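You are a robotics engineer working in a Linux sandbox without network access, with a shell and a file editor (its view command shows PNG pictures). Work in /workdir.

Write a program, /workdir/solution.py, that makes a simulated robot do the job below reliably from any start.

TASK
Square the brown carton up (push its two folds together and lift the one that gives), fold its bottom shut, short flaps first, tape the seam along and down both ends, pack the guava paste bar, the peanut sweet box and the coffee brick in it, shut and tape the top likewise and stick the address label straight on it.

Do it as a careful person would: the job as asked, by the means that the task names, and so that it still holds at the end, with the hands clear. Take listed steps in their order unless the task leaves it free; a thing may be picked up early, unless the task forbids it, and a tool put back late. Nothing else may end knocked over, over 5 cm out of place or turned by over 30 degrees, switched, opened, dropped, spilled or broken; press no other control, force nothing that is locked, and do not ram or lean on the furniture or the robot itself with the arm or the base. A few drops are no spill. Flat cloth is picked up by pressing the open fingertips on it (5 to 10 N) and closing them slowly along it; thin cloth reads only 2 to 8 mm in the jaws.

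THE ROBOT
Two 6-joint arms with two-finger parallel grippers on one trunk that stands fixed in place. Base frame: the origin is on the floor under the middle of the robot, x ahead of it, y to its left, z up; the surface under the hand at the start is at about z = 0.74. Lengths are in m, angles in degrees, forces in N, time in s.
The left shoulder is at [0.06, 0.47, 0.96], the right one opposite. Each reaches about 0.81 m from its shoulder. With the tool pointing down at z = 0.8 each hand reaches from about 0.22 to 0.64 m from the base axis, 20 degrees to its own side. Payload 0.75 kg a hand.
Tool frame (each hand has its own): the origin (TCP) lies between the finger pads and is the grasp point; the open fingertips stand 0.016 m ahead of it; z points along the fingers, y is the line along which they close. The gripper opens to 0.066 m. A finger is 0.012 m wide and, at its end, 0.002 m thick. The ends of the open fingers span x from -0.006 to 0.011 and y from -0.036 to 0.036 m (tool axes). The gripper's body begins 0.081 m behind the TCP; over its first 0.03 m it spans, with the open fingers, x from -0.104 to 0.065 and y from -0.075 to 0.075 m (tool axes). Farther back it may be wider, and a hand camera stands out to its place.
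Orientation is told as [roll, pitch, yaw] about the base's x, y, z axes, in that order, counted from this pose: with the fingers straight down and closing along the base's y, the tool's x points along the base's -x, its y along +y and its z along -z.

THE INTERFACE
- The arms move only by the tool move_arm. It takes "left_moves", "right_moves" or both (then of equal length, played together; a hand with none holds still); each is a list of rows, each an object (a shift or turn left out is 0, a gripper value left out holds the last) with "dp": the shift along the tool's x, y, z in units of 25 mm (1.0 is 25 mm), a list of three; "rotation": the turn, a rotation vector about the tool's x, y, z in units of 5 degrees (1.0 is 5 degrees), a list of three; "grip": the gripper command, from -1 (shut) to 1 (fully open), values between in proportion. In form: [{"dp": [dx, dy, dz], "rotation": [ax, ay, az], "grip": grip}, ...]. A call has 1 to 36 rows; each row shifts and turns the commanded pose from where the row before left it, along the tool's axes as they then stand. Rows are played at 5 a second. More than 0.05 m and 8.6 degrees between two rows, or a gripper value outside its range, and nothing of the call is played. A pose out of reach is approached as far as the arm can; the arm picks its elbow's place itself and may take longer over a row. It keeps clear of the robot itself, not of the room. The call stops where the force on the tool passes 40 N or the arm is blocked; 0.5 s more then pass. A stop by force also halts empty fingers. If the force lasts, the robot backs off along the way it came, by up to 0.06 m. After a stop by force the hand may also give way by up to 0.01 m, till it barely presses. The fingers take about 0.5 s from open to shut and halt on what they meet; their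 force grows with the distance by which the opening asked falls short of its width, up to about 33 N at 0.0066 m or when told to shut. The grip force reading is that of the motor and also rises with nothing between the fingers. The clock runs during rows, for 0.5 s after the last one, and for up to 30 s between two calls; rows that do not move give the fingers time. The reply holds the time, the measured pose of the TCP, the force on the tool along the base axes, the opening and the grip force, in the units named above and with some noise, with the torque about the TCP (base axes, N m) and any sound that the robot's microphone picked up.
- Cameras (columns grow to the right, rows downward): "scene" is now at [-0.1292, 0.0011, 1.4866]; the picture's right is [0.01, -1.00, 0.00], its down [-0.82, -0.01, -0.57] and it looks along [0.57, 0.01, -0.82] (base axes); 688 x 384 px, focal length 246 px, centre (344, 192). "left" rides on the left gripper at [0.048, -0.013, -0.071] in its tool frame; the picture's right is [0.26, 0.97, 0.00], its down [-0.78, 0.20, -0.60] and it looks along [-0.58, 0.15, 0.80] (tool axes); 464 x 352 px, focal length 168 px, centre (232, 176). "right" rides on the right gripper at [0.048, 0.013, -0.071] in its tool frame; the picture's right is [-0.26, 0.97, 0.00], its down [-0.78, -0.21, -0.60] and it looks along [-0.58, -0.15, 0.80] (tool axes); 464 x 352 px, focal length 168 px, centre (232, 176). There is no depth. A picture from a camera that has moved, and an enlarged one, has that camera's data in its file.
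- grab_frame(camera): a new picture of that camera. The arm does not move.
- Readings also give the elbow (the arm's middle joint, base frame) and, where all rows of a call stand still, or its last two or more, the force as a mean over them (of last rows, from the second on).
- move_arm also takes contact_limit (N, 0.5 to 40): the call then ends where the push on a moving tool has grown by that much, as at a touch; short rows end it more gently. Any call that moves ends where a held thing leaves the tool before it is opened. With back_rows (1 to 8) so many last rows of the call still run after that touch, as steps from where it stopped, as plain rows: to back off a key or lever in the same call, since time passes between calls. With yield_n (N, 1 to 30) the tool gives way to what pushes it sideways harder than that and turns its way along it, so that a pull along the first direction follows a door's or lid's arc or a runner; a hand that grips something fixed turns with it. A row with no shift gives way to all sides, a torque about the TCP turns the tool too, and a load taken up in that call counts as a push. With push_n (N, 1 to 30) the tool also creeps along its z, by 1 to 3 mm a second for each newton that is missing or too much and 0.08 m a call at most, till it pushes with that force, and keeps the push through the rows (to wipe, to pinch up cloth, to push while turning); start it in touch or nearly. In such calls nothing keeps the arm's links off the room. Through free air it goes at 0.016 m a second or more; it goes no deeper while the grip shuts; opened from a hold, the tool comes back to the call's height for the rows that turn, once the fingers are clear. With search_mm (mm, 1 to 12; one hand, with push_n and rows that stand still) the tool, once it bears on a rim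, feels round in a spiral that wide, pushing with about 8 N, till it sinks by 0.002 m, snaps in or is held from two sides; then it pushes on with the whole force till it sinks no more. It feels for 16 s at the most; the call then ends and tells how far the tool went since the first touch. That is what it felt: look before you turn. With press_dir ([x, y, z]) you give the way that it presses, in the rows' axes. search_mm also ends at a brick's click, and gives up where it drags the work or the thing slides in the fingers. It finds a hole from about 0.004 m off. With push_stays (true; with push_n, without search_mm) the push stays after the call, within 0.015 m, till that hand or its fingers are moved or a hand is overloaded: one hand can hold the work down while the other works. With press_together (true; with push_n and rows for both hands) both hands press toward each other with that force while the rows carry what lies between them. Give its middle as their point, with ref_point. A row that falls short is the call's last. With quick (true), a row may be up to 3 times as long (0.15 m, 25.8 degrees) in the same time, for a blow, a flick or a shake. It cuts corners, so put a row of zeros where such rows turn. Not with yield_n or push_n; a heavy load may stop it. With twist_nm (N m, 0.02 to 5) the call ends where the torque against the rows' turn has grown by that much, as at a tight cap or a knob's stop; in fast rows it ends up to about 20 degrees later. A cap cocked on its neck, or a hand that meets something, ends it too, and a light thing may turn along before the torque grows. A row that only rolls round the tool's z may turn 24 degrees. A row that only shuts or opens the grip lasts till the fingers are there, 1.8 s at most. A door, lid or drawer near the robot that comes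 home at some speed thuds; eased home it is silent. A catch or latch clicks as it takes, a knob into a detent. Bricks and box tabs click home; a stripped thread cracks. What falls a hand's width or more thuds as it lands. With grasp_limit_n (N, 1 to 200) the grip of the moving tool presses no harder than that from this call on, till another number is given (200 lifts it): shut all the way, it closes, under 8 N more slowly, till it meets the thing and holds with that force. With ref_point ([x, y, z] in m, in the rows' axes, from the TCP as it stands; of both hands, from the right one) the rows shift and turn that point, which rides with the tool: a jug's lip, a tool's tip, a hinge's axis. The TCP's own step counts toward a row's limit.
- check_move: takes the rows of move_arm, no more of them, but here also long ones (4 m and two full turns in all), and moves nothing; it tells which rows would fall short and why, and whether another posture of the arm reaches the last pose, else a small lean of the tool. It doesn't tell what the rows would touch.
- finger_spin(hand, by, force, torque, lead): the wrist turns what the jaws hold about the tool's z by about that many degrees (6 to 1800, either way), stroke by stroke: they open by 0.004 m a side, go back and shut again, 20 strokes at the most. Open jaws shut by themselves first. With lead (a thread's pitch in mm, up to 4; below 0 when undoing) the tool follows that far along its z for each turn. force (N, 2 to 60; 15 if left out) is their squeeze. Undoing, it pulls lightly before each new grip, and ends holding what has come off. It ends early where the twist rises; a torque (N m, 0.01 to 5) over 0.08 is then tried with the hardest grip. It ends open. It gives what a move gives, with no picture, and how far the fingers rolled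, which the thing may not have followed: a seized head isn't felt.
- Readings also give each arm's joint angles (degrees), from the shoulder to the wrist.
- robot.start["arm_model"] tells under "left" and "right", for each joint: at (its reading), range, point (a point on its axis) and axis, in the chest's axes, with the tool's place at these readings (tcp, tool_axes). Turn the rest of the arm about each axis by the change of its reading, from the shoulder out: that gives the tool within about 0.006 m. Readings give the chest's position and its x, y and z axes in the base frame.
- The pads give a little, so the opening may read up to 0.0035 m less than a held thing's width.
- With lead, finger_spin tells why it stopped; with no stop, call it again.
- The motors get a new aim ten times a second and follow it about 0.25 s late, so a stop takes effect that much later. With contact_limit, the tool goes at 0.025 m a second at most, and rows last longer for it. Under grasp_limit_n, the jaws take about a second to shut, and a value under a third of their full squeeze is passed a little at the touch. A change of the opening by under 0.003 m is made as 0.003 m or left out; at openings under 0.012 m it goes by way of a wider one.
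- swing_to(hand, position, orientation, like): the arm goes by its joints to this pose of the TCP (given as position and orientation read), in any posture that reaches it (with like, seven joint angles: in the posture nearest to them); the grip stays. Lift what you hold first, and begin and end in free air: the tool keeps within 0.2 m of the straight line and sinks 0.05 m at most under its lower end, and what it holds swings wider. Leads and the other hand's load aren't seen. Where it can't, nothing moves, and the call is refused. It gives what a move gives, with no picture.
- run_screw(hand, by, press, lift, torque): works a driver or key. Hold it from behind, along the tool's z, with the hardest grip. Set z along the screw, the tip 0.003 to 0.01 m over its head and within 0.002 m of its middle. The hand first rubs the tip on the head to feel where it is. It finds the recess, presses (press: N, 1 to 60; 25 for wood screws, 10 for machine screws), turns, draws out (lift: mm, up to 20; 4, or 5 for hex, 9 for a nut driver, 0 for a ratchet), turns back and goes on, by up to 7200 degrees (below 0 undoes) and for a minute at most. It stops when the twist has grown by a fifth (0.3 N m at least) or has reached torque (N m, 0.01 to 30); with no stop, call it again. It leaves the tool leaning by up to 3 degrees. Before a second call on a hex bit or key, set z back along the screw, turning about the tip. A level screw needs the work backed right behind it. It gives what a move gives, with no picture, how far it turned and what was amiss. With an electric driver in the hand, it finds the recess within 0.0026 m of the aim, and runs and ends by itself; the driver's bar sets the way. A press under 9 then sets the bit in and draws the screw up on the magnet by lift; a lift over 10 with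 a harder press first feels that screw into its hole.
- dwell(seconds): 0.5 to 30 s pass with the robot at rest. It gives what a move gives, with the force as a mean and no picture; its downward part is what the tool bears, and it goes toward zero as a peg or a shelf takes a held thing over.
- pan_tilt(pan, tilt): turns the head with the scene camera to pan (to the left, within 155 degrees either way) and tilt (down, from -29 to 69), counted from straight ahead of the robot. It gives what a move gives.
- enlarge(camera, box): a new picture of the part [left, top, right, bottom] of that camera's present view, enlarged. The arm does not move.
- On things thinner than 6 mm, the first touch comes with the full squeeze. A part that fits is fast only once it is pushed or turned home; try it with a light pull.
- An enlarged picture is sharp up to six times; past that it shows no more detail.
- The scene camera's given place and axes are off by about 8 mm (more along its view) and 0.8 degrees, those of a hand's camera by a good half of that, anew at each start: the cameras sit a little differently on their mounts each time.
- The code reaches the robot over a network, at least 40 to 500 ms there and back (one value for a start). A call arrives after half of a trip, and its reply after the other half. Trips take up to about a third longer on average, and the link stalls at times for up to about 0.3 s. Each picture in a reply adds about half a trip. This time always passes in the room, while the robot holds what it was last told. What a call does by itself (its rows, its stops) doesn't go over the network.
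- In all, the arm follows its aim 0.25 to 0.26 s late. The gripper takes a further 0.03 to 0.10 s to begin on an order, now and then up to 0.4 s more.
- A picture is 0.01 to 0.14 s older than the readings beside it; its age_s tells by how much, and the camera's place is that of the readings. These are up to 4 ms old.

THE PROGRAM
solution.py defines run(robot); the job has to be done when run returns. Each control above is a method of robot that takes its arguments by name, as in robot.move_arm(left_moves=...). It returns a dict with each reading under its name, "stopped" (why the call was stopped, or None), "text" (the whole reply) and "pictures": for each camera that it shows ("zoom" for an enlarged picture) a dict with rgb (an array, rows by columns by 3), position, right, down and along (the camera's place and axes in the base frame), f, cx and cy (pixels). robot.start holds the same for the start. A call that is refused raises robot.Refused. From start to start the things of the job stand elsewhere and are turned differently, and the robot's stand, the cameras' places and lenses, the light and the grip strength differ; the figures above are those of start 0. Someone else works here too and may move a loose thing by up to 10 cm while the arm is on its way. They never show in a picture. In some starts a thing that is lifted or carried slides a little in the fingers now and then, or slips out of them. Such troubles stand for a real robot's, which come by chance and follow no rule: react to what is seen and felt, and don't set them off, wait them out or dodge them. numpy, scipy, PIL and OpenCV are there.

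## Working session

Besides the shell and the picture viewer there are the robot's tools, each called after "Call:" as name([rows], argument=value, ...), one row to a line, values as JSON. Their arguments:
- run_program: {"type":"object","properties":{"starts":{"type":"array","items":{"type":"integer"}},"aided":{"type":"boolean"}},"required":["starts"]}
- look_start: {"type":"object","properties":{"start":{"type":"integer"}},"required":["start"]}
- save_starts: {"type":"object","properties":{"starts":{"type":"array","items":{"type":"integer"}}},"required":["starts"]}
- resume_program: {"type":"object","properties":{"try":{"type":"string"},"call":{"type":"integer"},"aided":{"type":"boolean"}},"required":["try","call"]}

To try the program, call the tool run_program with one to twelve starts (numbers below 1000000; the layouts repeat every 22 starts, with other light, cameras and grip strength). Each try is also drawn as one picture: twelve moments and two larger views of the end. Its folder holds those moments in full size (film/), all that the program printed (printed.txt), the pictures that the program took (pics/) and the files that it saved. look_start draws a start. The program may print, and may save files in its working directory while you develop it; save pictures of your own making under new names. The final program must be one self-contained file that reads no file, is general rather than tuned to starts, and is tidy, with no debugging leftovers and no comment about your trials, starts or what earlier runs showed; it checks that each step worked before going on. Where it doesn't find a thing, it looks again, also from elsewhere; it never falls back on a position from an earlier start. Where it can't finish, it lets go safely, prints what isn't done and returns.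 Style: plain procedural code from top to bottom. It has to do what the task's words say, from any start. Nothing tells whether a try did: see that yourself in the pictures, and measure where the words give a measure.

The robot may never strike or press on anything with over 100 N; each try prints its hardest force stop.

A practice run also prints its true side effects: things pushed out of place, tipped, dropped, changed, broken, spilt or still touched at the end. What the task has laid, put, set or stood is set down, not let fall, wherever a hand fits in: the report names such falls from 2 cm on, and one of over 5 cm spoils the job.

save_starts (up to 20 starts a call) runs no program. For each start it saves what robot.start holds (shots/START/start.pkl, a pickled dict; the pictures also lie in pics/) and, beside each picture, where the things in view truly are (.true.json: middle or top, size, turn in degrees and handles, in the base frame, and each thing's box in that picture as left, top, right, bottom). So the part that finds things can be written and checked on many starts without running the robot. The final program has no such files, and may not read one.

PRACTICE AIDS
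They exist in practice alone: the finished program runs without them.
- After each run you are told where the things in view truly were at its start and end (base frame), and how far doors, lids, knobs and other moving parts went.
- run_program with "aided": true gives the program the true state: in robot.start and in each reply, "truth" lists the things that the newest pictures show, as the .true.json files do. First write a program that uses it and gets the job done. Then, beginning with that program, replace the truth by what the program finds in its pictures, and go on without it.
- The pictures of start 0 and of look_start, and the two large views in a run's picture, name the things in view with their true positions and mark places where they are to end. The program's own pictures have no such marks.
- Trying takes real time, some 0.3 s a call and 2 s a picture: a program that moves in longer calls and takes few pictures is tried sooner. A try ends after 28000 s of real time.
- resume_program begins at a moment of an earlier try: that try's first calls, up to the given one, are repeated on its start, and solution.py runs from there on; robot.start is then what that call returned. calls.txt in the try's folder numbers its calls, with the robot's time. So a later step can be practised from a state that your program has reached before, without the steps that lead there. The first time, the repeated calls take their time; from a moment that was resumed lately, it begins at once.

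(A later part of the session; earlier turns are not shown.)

View /tmp/v.png

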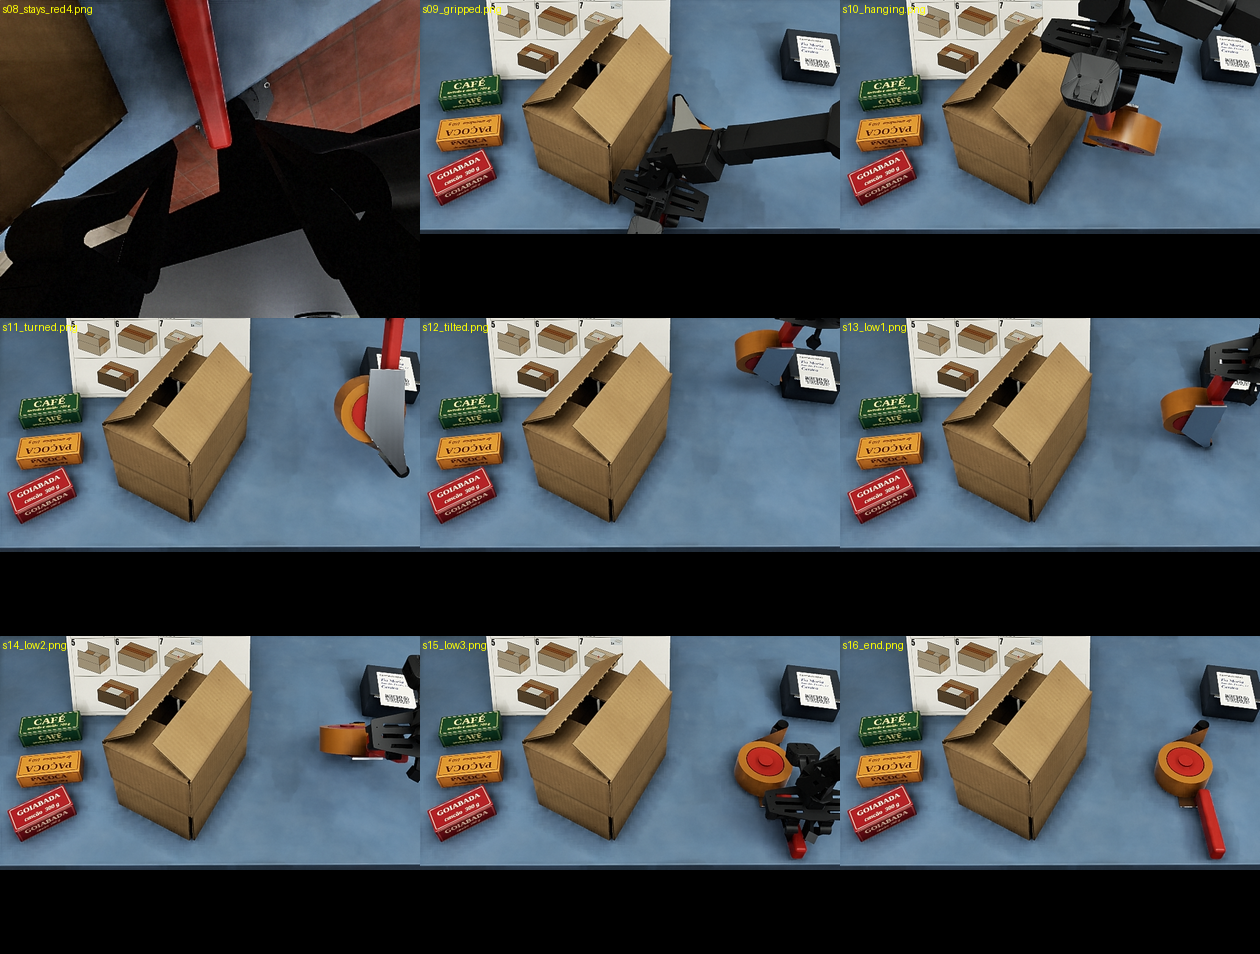

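```bash
cd /workdir/dev; ls; wc -l core.py cam.py see.py cal.py things.py sq.py turn.py flap.py tape.py pack.py label.py job.py dbg.py; cat mk.sh; cat final.py
```

```text
all.py
cal.py
cal_start4.pkl
cal_start5.pkl
cam.py
chk.py
core.py
cv1.py
dbg.py
dry.py
e41.py
e42.py
e43.py
e44.py
e45.py
e46.py
e50.py
e51.py
e52.py
e53.py
e_res.py
e_t.py
final.py
flap.py
insp.py
job.py
k16.py
k18.py
k19.py
k20.py
k21.py
k22.py
k23.py
k24.py
k25.py
k26.py
k27.py
k30.py
k31.py
k32.py
k33.py
k34.py
k35.py
k36.py
k37.py
k38.py
k40.py
k41.py
k42.py
k43.py
k50.py
k51.py
k52.py
k53.py
k54.py
k60.py
k61.py
k62.py
k63.py
k64.py
k65.py
k70.py
k71.py
k72.py
k73.py
k74.py
k80.py
k81.py
k82.py
k83.py
k84.py
k85.py
k86.py
k87.py
k88.py
k89.py
k90.py
k91.py
k92.py
k93.py
k94.py
label.py
last.sh
lay.py
layouts.json
lg.sh
look.py
marg.py
mk.sh
mont.py
off.py
old
ov.py
pack.py
rect.py
res.sh
see.py
sq.py
sub.py
tape.py
things.py
tp.py
turn.py
x1.py
x10.py
x11.py
x12.py
x13.py
x2.py
x3.py
x4.py
x5.py
x6.py
x7.py
x8.py
x9.py
  397 core.py
   56 cam.py
   87 see.py
   86 cal.py
  121 things.py
  162 sq.py
  119 turn.py
  108 flap.py
  294 tape.py
  129 pack.py
   97 label.py
   33 job.py
  127 dbg.py
 1816 total
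#!/bin/bash
# mk.sh eN.py : all parts + dev hooks + experiment -> ../solution.py
cd /workdir/dev; cat core.py cam.py see.py cal.py things.py sq.py turn.py flap.py tape.py pack.py label.py job.py dbg.py "$@" > ../solution.py; python3 -m py_compile ../solution.py
"""parts -> tidy ../solution.py (dev hooks stripped)"""
import re, ast, sys, builtins, symtable
PARTS='core cam see cal things sq turn flap tape pack label job'.split()
HOOK=r"(?:sh|snap|tell|seen|keep|rolled|sighted|fitted|calibrated)"
HEAD='''"""Square a flat carton up, shut and tape its bottom, pack three wares in it, shut and tape its top, and label it.

Lengths are in metres, angles in degrees and forces in newtons, all in the robot's base frame unless told otherwise.
A pose is a pair (position, axes). S holds what is known about the arms and the state of the work.
Each step checks its result and raises Trouble if it failed; it is then begun again from a fresh look.
"""
'''
out=[]
for line in ''.join(open(p+'.py').read() for p in PARTS).split('\n'):
    if re.match(r"\s*(note|said|check_reach|failed)\(", line): continue
    m=re.search(r"; (?:e>0.04 and |x is None or )?"+HOOK+r"\(", line)
    if m: line=line[:m.start()]
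    out.append(line)
src=HEAD+'\n'.join(out)
src=src.replace("        except Trouble as trouble:\n            withdraw()","        except Trouble:\n            withdraw()")
open('../solution.py','w').write(src)
# scan: unused names
tree=ast.parse(src)
loads=lambda n:{x.id for x in ast.walk(n) if isinstance(x,ast.Name) and isinstance(x.ctx,ast.Load)}
stores=lambda n:{x.id for x in ast.walk(n) if isinstance(x,ast.Name) and isinstance(x.ctx,ast.Store)}|{x.arg for x in ast.walk(n) if isinstance(x,ast.arg)}|{x.name for x in ast.walk(n) if isinstance(x,(ast.FunctionDef,ast.ClassDef,ast.ExceptHandler)) and x.name}|{(a.asname or a.name) for x in ast.walk(n) if isinstance(x,(ast.Import,ast.ImportFrom)) for a in x.names}
tops=set()
for n in tree.body: tops|={n.name} if isinstance(n,(ast.FunctionDef,ast.ClassDef)) else stores(n)
print('unused', sorted(tops-loads(tree)))
for n in tree.body:
    if isinstance(n,ast.FunctionDef):
        u=stores(n)-loads(n)-{n.name,'_'}; m=loads(n)-stores(n)-tops-set(dir(builtins))
        if u or m: print(n.name,'unused',u,'undefined',m)
print('semicolons',[i+1 for i,l in enumerate(src.split('\n')) if '; ' in l and '"""' not in l and '#' not in l])
print(len(src.split('\n')),'lines, longest',max(map(len,src.split('\n'))))
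```

```bash
cd /workdir/dev; cat see.py things.py
```

```text
# ---------------------------------------------------------------- finding things

def colours(P):
    """For each colour of interest, a map that is 1 where it shows, -1 where it does not, and 0 where it may be hidden."""
    hue, sat, val = cv2.split(cv2.cvtColor(cv2.GaussianBlur(P['rgb'].astype('f') / 255, (0, 0), 0.8), cv2.COLOR_RGB2HSV))
    warm, red, green, blue = (hue > 17) & (hue < 50), (hue < 10) | (hue > 335), (hue > 60) & (hue < 175), (hue > 185) & (hue < 270)
    shows = {'brown': warm & (sat > 0.3) & (sat <= 0.7), 'orange': warm & (sat > 0.7), 'amber': warm & (sat > 0.4),
             'white': (sat < np.where(blue, 0.12, 0.24)) & (val > 0.55), 'red': red & (sat > 0.45), 'green': green & (sat > 0.3),
             'not blue': ~blue & (sat > 0.15), 'grey': sat < 0.2}
    hidden = (val < 0.09) | (val < 0.45) & ((sat * val < 0.05) | ~blue & (sat < 0.3))
    result = {name: np.where(cv2.morphologyEx(mask.astype(np.uint8), cv2.MORPH_CLOSE, np.ones((7, 7))), 1.0, -1.0) for name, mask in shows.items()}
    result['brown'][shows['orange'] | shows['red'] | shows['green'] | shows['white']] = 0
    for name, tint in (('red', red | (hue > 290) | shows['brown']), ('orange', warm & (val > 0.75)), ('green', green | shows['brown']), ('not blue', sat < 0.15)):
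        result[name][(result[name] < 0) & (tint | shows['white'])] = 0
    return {name: (values * ~hidden).astype('f') for name, values in result.items()}


def block(low, high):
    return V(*[(x, y, z) for x in (low[0], high[0]) for y in (low[1], high[1]) for z in (low[2], high[2])])


def drum(x, y, radius, *heights):
    return V(*[V(x, y, z) + radius * along(a) for z in heights for a in range(0, 360, 12)])


def placed(parts, p, R):
    return [(colour, p + points @ R.T) for colour, points in parts]


def paint(P, parts):
    """Where each colour of a thing should show. Its parts are convex, and later ones cover earlier ones."""
    canvas, names = np.zeros(P['rgb'].shape[:2], np.uint8), sorted({colour for colour, _ in parts})
    for colour, points in parts:
        outline = cv2.convexHull(np.clip(16 * project(P, points), -1e5, 1e5).astype(np.int32))
        cv2.fillConvexPoly(canvas, outline, 1 + names.index(colour), shift=4)
    return {colour: cv2.inRange(canvas, 1 + k, 1 + k) for k, colour in enumerate(names)}


def maps(P):
    if 'maps' not in P:
        P['maps'] = colours(P)
    return P['maps']


def support(P, parts):
    """Pixels that bear a thing out, less those that speak against it."""
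    return sum(cv2.mean(maps(P)[colour], mask)[0] * cv2.countNonZero(mask) for colour, mask in paint(P, parts).items())


def shares(pictures, parts):
    """How much of a thing is in sight, how much of that has the thing's colour, and how much of what lies round it."""
    inside, around = [], []
    for P in pictures:
        for colour, mask in paint(P, parts).items():
            inside.append(maps(P)[colour][mask > 0])
            around.append(maps(P)[colour][cv2.dilate(mask, np.ones((25, 25))) > cv2.dilate(mask, np.ones((9, 9)))])
    inside, around = np.concatenate(inside), np.concatenate(around)
    return np.count_nonzero(inside) / (len(inside) + 1), *(np.sum(v > 0) / (np.count_nonzero(v) + 1) for v in (inside, around))


def fit(pictures, shape, guess, steps, trust=0.0):
    """The figures with which a shape covers its colours best; `trust` holds them to the guess."""
    def misfit(x):
        return trust * x @ x - sum(support(P, shape(*(guess + x * steps))) for P in pictures)
    x = np.zeros(len(steps))
    for size in (1, -0.4, 0.15):
        simplex = x + size * np.eye(len(x) + 1, len(x), -1)
        x = minimize(misfit, x, method='Nelder-Mead', options={'initial_simplex': simplex, 'xatol': 0.01, 'fatol': 5}).x
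    return guess + x * steps


def within(p, region):
    return np.all(region[0] < p[:2]) and np.all(p[:2] < region[1])


def search(P, shape, turns, region):
    """The best of these turns and the best place for a thing, trying each patch of its colours in that region of the table."""
    patches, guesses = {}, []
    for turn in turns:
        for colour, points in dict(shape(0, 0, *turn)).items():
            if colour not in patches:
                _, _, stats, middles = cv2.connectedComponentsWithStats((maps(P)[colour] > 0).astype(np.uint8))
                patches[colour] = middles[1:][stats[1:, 4] > 40]
            guesses += [V(*p[:2], *turn) for p in land(P, patches[colour], points.mean(0)) - points.mean(0) if within(p, region)]
    return guesses and [max(guesses, key=lambda g: support(P, shape(*g)))]


# ---------------------------------------------------------------- the things' shapes

GOODS = {'guava paste bar': ('red', V(0.11, 0.055, 0.038), 3.0), 'peanut sweet box': ('orange', V(0.125, 0.056, 0.038), 1.6),
         'coffee brick': ('green', V(0.13, 0.057, 0.042), 2.0)}
GUN = [('orange', drum(0.0355, 0.011, 0.052, -0.024, 0.024)), ('red', drum(0.0355, 0.011, 0.036, 0.026)),
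       ('red', block((-0.153, -0.0268, -0.014), (-0.025, -0.0078, 0.014)))]
OVERTURNED = [GUN[0], ('red', drum(0.0355, 0.011, 0.036, -0.024)),
              ('grey', np.insert(V((-45, -28), (-45, 26), (68, 25), (148, -47), (141, -57)), 2, -27, axis=1) / 1000),
              ('red', block((-0.153, -0.0268, -0.014), (-0.055, -0.0078, 0.014)))]
BAND = [('amber', np.r_[drum(0.1415, -0.0505, 0.0125, -0.024, 0.024), drum(0.087, 0.015, 0, -0.024, 0.024)])]
LABEL = [('white', block((-0.057, -0.038, 0), (0.057, 0.038, 0)))]
INVERTED, UPRIGHT, GUN_LEVEL, FEEDER = 0.187, 0.1025, 0.769, 0.815


def flat_on(parts, z):
    """A shape for fit(): the parts, lying level at the height z."""
    return lambda x, y, yaw: placed(parts, V(x, y, z), rot(Z, yaw))


def ware(name):
    colour, size, _ = GOODS[name]
    return flat_on([(colour, block(-size / 2, size / 2))], TABLE + size[2] / 2)


def lying_gun(x, y, yaw, roll=0):
    """The tape gun lying on its plate, or with its plate up if it has rolled over."""
    return placed(OVERTURNED if roll > 90 else GUN, V(x, y, GUN_LEVEL), rot(Z, yaw) @ rot(X, 180 * (roll > 90)))


def tube(x, y, yaw, angle=2):
    """The carton lying on its front wall, whose middle is at x, y, with the side walls raised by the angle."""
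    up = 0.17 * rot(X, -max(angle, 2)) @ -Y
    ring = [V(0, e, z) + k * up for e in (-0.1225, 0.1225) for k in (0, 1) for z in (0.001, 0.007)]
    return placed([('brown', V(*[p + u * X for p in ring for u in (-0.135, 0.135)]))], V(x, y, TABLE), rot(Z, yaw))


def carton(rim, short, near, far):
    """The standing carton, with its short flaps and its near and far long flap bent in by these angles."""
    parts = []
    for s, long in ((-1, near), (1, far)):
        parts.append(block((-0.082, -0.002, 0), (0.082, 0.002, 0.085)) @ rot(X, s * short).T + V(0, s * 0.1215, rim - 0.003))
        parts.append(block((-0.002, -0.118, 0), (0.002, 0.118, 0.085)) @ rot(Y, -s * long).T + V(s * 0.0865, 0, rim))
    parts.append(block((-0.0885, -0.1235, 0), (0.0885, 0.1235, rim)))
    return flat_on([('brown', points) for points in parts], TABLE)


def confirm(shape, guess, span, camera='scene', trust=0.0):
    """The figures of a thing that should be near the guess, from an enlarged picture; None if it isn't there."""
    colour, points = shape(*guess)[-1]
    P = close_up(points.mean(0), span, camera)
    x = fit([P], shape, guess, V(0.008, 0.008, 4, 8)[:len(guess)], trust)
    visible, coloured, spilt = shares([P], shape(*x)); seen(P, shape, guess, x, camera, visible, coloured, spilt, trust)
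    least = {'brown': 0.86 if trust else 0.92, 'not blue': 0.9}.get(colour, 0.77)
    return x if visible > 0.4 and coloured > least and (spilt < 0.4 or colour != 'brown') else None


def find(what, shape, turns, side, span):
    """Look for a thing on the table: with the head, and with the hands from several places if the head fails or has misled them."""
    spots = [(x, s * y) for x, y in ((0.36, 0.35), (0.46, 0.45), (0.34, 0.2), (0.3, 0.55)) for s in ([side] if side else (1, -1))]
    region = (0.26, 0 if side > 0 else -0.65), (0.85, 0 if side < 0 else 0.65)
    for spot in spots + [None] if S.pop('misled', False) else [None, None] + spots:
        camera = 'scene'
        if spot:
            camera = HANDS[spot[1] < 0]
            swing(camera, (V(*spot, 1.08), DOWN))
            wait(0.5)
        P = picture(camera)
        if side and 'carton' in S:  # shaded card would pass for orange
            maps(P)['orange'][cv2.dilate(paint(P, standing(*S['carton']))['brown'], np.ones((13, 13))) > 0] = 0
        for guess in search(P, shape, [np.atleast_1d(turn) for turn in turns], region):
            x = confirm(shape, guess, span, camera)
            x = x if x is None else confirm(shape, x, span, camera)
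            if x is not None and within(x, region):
                return x
        withdraw()
    raise Trouble('the %s is nowhere to be seen' % what)


def find_ware(name):
    return find(name, ware(name), range(0, 180, 15), 1, 0.4)


def find_gun():
    return find('tape gun', lying_gun, [(yaw, roll) for yaw in range(-180, 180, 10) for roll in (0, 180)], -1, 0.7)


def standing(x, y, yaw, shut=0):
    """The standing carton, as far as it has been folded, or with its long flaps as far in as `shut`."""
    return carton(S['rim'], S['short'], max(S['near'], shut), max(S['far'], shut))(x, y, yaw)


def carton_place():
    return V(*S['carton'][:2], TABLE), S['carton'][2]


def find_carton():
    """The middle and turn of the standing carton."""
    x = confirm(standing, S['carton'], 0.8)
    if x is None:
        x = find('carton', standing, [(S['carton'][2] + turn, shut) for turn in range(-45, 46, 15) for shut in (0, 52, 90)], 0, 0.8)
        if x[3] > 35:
            S['near'] = S['far'] = max(S['far'], min(x[3], 90))
    S['carton'] = x[:3]
    return carton_place()


def stays(shape, x, span, camera='scene', trust=40):
    """Make sure, with the hands close to a thing, that it has not been moved. Returns where it is seen."""
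    again = confirm(shape, x, span, camera, trust)
    if again is None and camera in HANDS:
        again = confirm(lambda *y: [('not blue', points) for _, points in shape(*y)], x, span, camera, trust)
    if again is None or np.linalg.norm((again - x)[:2]) > 0.015 or abs(again[2] - x[2]) > 6:
        S['misled'] = camera in HANDS
        raise Trouble('something was moved while the hand was on its way')
    return again


def carton_stays():
    stays(standing, S['carton'], 0.8, trust=400)
```

```bash
cd /workdir/dev; cat tape.py
```

```text
# ---------------------------------------------------------------- taping

ROLLER, HANDLE, BUTT = V(0.1415, -0.0505, 0), V(-0.047, -0.017, -0.006), V(-0.13, -0.017, 0)
CLEAR = V(55, -18, 115, -50, 55, -10)


def gun_hold(slant):
    """The tool's axes in the gun's, with the fingers at that slant to the handle."""
    return rot(Y, -slant) @ DOWN @ rot(Z, 180)


def gun_pose(roller, yaw, lean):
    """The hand's pose that stands the gun on its roller there, with the handle leaning ahead along the seam."""
    x = rot(along(yaw), -lean) @ -Z
    R = np.stack([x, np.cross(-along(yaw), x), -along(yaw)], 1) @ S['gun'][1].T
    return roller - R @ S['gun'][0], R


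def held_gun(*x):
    """The gun's origin and axes in the tool's, when it sits that far from its usual place."""
    G = turned(V(*x[3:])) @ gun_hold(47).T
    return V(*x[:3]) - G @ HANDLE, G


def note_gun(x):
    origin, G = held_gun(*x)
    S['gun'] = origin + G @ ROLLER, G
    bear('right', 4.5, origin + G @ V(0.02, 0, 0), S['gun'][0])


def holds_gun():
    return holds('right', 0.012, 0.03)


def see_gun():
    """See how the gun sits in the hand."""
    def shape(*x):
        origin, G = held_gun(*x)
        return placed(BAND + GUN, p + R @ origin, R @ G)
    p, R = now('right')
    pictures = [picture('right'), close_up(p - 0.05 * Z, 0.55)]
    x = fit(pictures, shape, np.zeros(6), V(0.005, 0.002, 0.005, 2, 4, 2), trust=100); tell('gun', x * ([1000] * 3 + [1] * 3), shares(pictures, shape(*x))); fitted(pictures, shape(*x))
    require(holds_gun() and shares(pictures, shape(*x))[1] > 0.65, 'the tape gun is not in the hand')
    note_gun(x)
    require(np.linalg.norm(x[:3]) < 0.016 and x[4] > -10, 'the tape gun has slid in the fingers')


def gun_grasp(x, z, slant, point=HANDLE):
    """The hand z over its hold on the lying gun, turned with it as far as the wrist allows."""
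    p = V(*x[:2], GUN_LEVEL + z) + rot(Z, x[2]) @ point
    out = heading(p - SHOULDER['right'])
    turn = wrap(x[2] - out)
    return p, rot(Z, out + (min(turn, -12) if turn < 6 else max(turn, 12))) @ gun_hold(slant)


def roller():
    p, R = now('right')
    return p + R @ S['gun'][0]


def take_gun():
    def over(z):
        return gun_grasp(x, z, slant)
    x = find_gun()
    require(x[3] < 90, 'the tape gun lies overturned')
    x = x[:3]
    slant = max(range(20, -21, -10), key=lambda a: min(0, *(margin('right', gun_grasp(x, z, a)) for z in (0, 0.17)))); tell('slant', slant)
    swing('right', over(0.14))
    go('right', over(0.045), grip=0.5, hold=1)
    learn('right')
    x = stays(lying_gun, x, 0.6, 'right')
    go('right', over(0), speed=0.06)
    grip('right', -1, grasp_limit_n=200); sh('shut','right')
    if not holds_gun():
        grip('right', 0.6)
        raise Trouble('the tape gun is not between the fingers')
    if 'gun place' not in S or np.linalg.norm((x - S.pop('gun left', x))[:2]) > 0.025:
        S['gun place'] = V(max(x[0], 0.395), *x[1:])
    note_gun(np.zeros(6))
    go('right', over(0.17), speed=0.08)
    for squeeze in (16, 200):  # eased for a moment, the grip lets the gun swing down to its rest against the hand
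        go('right', over(0.17), grip=-1, grasp_limit_n=squeeze, hold=5); sh('eased','right')
    if abs(wrap(x[2] - S['gun place'][2])) > 25:
        go('right', over(0.26), speed=0.08)
        glide({'right': joints('right', gun_grasp(S['gun place'], 0.26, 20))})


def lay_gun():
    """Lift the gun clear of the carton and lay it back, nose first; it pivots in the fingers till it lies flat."""
    def over(z):
        return gun_grasp(S['gun place'], z, 28, ROLLER - S['gun'][1].T @ S['gun'][0])
    p, R = now('right')
    go('right', (p + max(TABLE + INVERTED + 0.05 - roller()[2], 0) * Z, R), speed=0.1, push=0 * Z)
    glide({'right': CLEAR}, pace=0.35)
    glide({'right': joints('right', over(0.2))})
    go('right', over(0.13), speed=0.1)
    learn('right')
    go('right', over(0.015), speed=0.06)
    go('right', over(0.015), push_n=7, press_dir=list(over(0)[1].T @ -Z), hold=10); sh('laid','right')
    bear('right')
    grip('right', 0.6)
    go('right', over(0.04), speed=0.05)
    go('right', over(0.16))


def near_its_place(x, distance, turn):
    return x[3] < 90 and np.linalg.norm(x[:2] - S['gun place'][:2]) < distance and abs(wrap(x[2] - S['gun place'][2])) < turn


def gun_is_back():
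    x = find_gun()
    if near_its_place(x, 0.03, 20):
        S['gun left'] = x[:3]
        return True


def fetch_gun():
    """Raise the fallen gun by the end of its handle till it hangs, and lay it down by its place, right way up."""
    def butt():
        return V(*x[:2], GUN_LEVEL) + rot(Z, x[2]) @ rot(X, roll) @ BUTT
    def over(z, tilt, skew):
        return butt() + z * Z, aim(x[2] + roll + skew, tilt)
    def lowering(ahead, z, tilt):
        return place + ahead * X + z * Z, aim(0, tilt)
    withdraw()
    (m, yaw), x = find_carton(), find_gun(); say('fetch', x)
    if near_its_place(x, 0.08, 40):
        return
    roll = 180 * (x[3] > 90)
    if np.all(np.abs((butt() - m) @ rot(Z, yaw))[:2] < (0.2, 0.235)):
        carry(ASIDE)
        x = find_gun(); say('aside', x)
        roll = 180 * (x[3] > 90)
    hold = max([(tilt, skew) for skew in (0, -12, 12) for tilt in (0, -10, 10, -20, 20)],
               key=lambda a: min(3, *(margin('right', over(z, *a)) for z in (0, 0.14)))); say('hold', hold, butt(), joints('right', over(0, *hold)).round())
    swing('right', over(0.14, *hold))
    go('right', over(0.045, *hold), grip=0.7, hold=1)
    learn('right')
    x = stays(lying_gun, x, 0.6, 'right'); say('stays', x)
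    go('right', over(0, *hold), speed=0.06)
    grip('right', -1, grasp_limit_n=200); sh('gripped','right'); snap('gripped')
    try:
        require(holds_gun(), 'the tape gun is not between the fingers')
        bear('right', 4.5)
        out = (butt() - SHOULDER['right']) * (1, 1, 0)
        hanging = butt() - max(np.linalg.norm(out) - 0.45, 0) * unit(out) + 0.32 * Z, over(0, 0, hold[1])[1]
        go('right', [over(0.14, *hold), hanging], speed=0.08); sh('hanging','right'); snap('hanging')
        place = V(0.29, S['gun place'][1] - 0.017, GUN_LEVEL)
        glide({'right': joints('right', lowering(0.2, 0.32, 0))}, pace=0.5); sh('turned','right'); snap('turned')
        go('right', lowering(0.24, 0.3, 55), turn=25); sh('tilted','right'); snap('tilted')
        require(holds_gun(), 'the tape gun has slipped out of the fingers')
        go('right', [lowering(0.14, 0.25, 45)], speed=0.05); sh('low1','right'); snap('low1')
        go('right', [lowering(0.06, 0.18, 30)], speed=0.05); sh('low2','right'); snap('low2')
        go('right', [lowering(0.015, 0.09, 12), lowering(0, 0.012, 0)], speed=0.06); sh('low3','right'); snap('low3')
        go('right', lowering(0, 0.012, 0), push_n=4, hold=6); sh('down','right')
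    finally:
        bear('right')
        grip('right', 0.6)
    withdraw()
    require(near_its_place(find_gun(), 0.2, 40), 'the tape gun does not lie right way up')


def hold_seam(m, yaw):
    """Press both long flaps shut with the left hand's fingers astride the seam."""
    def fingers(z):
        return poke(m + 0.07 * along(yaw + 90) + (S['rim'] + z) * Z, yaw - 90, 48)
    swing('left', fingers(0.14), V(0, 0, 0, -90, 0, 90))
    go('left', fingers(0.075), grip=1)
    arrive('left')
    carton_stays()
    go('left', fingers(0.018), speed=0.05, push=-12 * Z)
    go('left', fingers(0.008), speed=0.02, grip=0.3, push=-16 * Z)
    press('left', 20); sh('held','left',a=True)


def find_seam():
    """The middle and turn of the shut carton, put right by the dark line between its flaps where that shows."""
    def darkness(x):
        line = m + x[0] * along(yaw) + (S['rim'] + 0.002) * Z + np.outer(np.linspace(-0.115, 0.03, 50), along(yaw + x[1] + 90))
        left, middle, right = sample(P, light, V(*[line + d * along(yaw) for d in (-0.003, 0, 0.003)]))
        return np.clip(np.minimum(left, right) - middle, 0, 0.4).mean()
    x = confirm(carton(S['rim'], 90, 90, 90), S['carton'], 0.8, trust=40)
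    require(x is not None, 'the carton has shifted')
    m, yaw = V(*x[:2], TABLE), x[2]
    P = close_up(m + S['rim'] * Z, 0.4)
    light = np.log(grey(P).astype('f') + 10)
    best = max(((n, turn) for n in np.arange(-0.012, 0.012, 0.0005) for turn in np.arange(-4, 4, 0.4)), key=darkness); tell('seam', V(*best), darkness(best))
    return (m + best[0] * along(yaw), yaw + best[1]) if darkness(best) > 0.15 else (m, yaw)


def run_tape():
    """Roll a strip up the far wall, along the seam and down the near wall, and cut it there."""
    def at(e, z, lean, n=0.007):
        return gun_pose(m + e * along(yaw + 90) + n * along(yaw) + (rim + 0.002 + z) * Z, yaw, lean)
    def roll(way, push, speed=0.025, **options):
        """Returns whether tape was heard to come off the roll."""
        go('right', [at(*w) for w in way], speed=speed, push=push, **options); rolled(way[-1], m, yaw, rim, S['r'].get('heard'))
        return 'rip' in S['r'].get('heard', '')
    def roll_on(*places):
        for e in places:
            down = list(at(e, 0, 0)[1].T @ -Z)
            any(roll([(e, 0.012, 0)], 2 * t - 12 * Z, 0.035, push_n=newtons, press_dir=down, hold=1) for newtons in (10, 12, 14))
            require(abs(roller()[2] - TABLE - rim - 0.014) < 0.014, 'the roller is not on the carton')
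    def make_height():
        S['cmd']['right'] = S['cmd']['right'][0] - lag('right') * Z, S['cmd']['right'][1]
    def droop():
        """How far the roller has sunk by prying the jaws apart."""
        return 8 * (width('right') - shut)
    def anchor(z):
        return poke(m + 0.058 * along(yaw) - 0.02 * t + (rim + z) * Z, -100, 50)
    carton_stays()
    (m, yaw), rim = carton_place(), S['rim']
    go('right', [at(-0.18, 0.19 - rim, 10, -0.19), at(-0.18, 0.125 - rim, 3, -0.19)], speed=0.12, turn=25)
    learn('right')
    hold_seam(m, yaw)
    m, yaw = find_seam()
    t, end, shut = along(yaw + 90), 0.1355, width('right')
    see_gun(); rolled((-0.18,0.125-rim,3), m, yaw, rim)
    go('right', [at(-0.18, 0.125 - rim, 3, -0.1), at(-0.17, -0.04, 9, 0), at(-0.155, -0.06, 9, 0)], speed=0.08)
    arrive('right')
    stuck = False
    for z in (-0.053, -0.031, -0.008):
        stuck |= any(roll([(-end + 0.01, z, 9, -0.001)], newtons * t + 2 * Z, hold=2) for newtons in (5, 7))
        make_height()
    require(stuck, 'the tape does not stick to the far end')
    roll([(-end + 0.002, 0.01, 9), (-end + 0.006, 0.02, 9)], 0 * t)
    make_height()
    roll([(-end + 0.01, 0.025, 9), (-0.095, 0.024, 0)], 0 * t)
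    roll_on(-0.092, -0.074, -0.056, -0.038, -0.02)
    S.update(short=90, near=90, far=90)
    p, R = S['goal']['left']
    go('left', [(p + 0.05 * Z, R), (p + V(0, 0.16, 0.08), R)], push=0 * Z)
    swing('left', back(anchor(0.05), 0.08))
    roll_on(0, 0.02, 0.04, 0.06)
    go('left', anchor(0.03), grip=0.4)
    learn('left')
    go('left', anchor(0.004), speed=0.04, push=-10 * Z)
    press('left', 20)
    roll_on(0.078, 0.096)
    last = 0.114 + lag('right') @ t
    roll_on(last)
    roll([(last, 0.036, 0)], 1 * t, 0.03)
    roll([(0.138, 0.034, 40), (0.157, 0.022, 56, 0.01), (0.157, -0.01, 56, 0.01)], 1 * t, 0.04)
    make_height()
    roll([(0.152, -0.02, 56, 0.01)], 0 * t)
    for z, pushes in ((-0.02, (2, 4, 6.5)), (-0.053, (4, 6.5))):
        any(roll([(end - 0.005, z + droop(), 56, 0.01)], -newtons * t, hold=1) for newtons in pushes)
    z = -0.053 + droop()
    for lean in (46, 38, 32):
        roll([(end - 0.007, z, lean)], -5 * t, turn=12)
    roll([(end + 0.012, -0.045, 45), (end + 0.015, 0.0, 52), (0.13, 0.035, 55)], 0 * t, 0.05)


def taped():
    """Whether there is tape all along the seam and down both ends; the right hand's camera looks at the far one."""
    def shows(P, *places):
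        """Whether the tape's redder colour shows at these places, against the bare card to both sides."""
        light = np.log(cv2.GaussianBlur(P['rgb'].astype('f'), (0, 0), 2) + 2.5)
        lines = V(*[[top + e * t + n * along(yaw) - depth * Z for e, depth in places] for n in (-0.045, 0, 0.045)])
        left, middle, right = sample(P, light[..., 0] - light[..., 1], lines); tell('tape', middle - np.maximum(left, right)); keep('taped' if len(places) > 2 else 'far', P, m=m, yaw=yaw, rim=S['rim'])
        return np.all(middle - np.maximum(left, right) > 0.06)
    m, yaw = find_carton()
    t, top, end = along(yaw + 90), m + (S['rim'] + 0.002) * Z, 0.1235
    if not shows(close_up(top - 0.03 * Z, 0.55), *[(e, 0) for e in np.linspace(-0.11, 0.11, 12)], (end, 0.012), (end, 0.03)):
        return False
    p, R = top - 0.225 * t - 0.11 * along(yaw) + (0.084 - 0.3 * S['rim']) * Z, aim(45, 20, -90)
    swing('right', (p + 0.07 * Z, R), V(0, 0, 0, 0, 60, -100))
    go('right', (p, R), grip=1)
    picture('right')
    P = close_up(top - end * t - 0.04 * Z, 0.3, 'right')
    withdraw()
    return shows(P, (-end, 0.01), (-end, 0.03))


def tape():
    if holds_gun():
        lay_gun()
    if 'gun place' in S and 'gun left' not in S:
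        fetch_gun()
    carry(TAPING)
    done = S['near'] == 90 and taped()
    if not done or not gun_is_back():
        take_gun()
        try:
            if not done:
                run_tape()
        finally:
            if holds_gun():
                lay_gun()
        withdraw()
        require(gun_is_back(), 'the tape gun is not back in its place')
        require(taped(), 'the tape is not all along the seam and down both ends')
```

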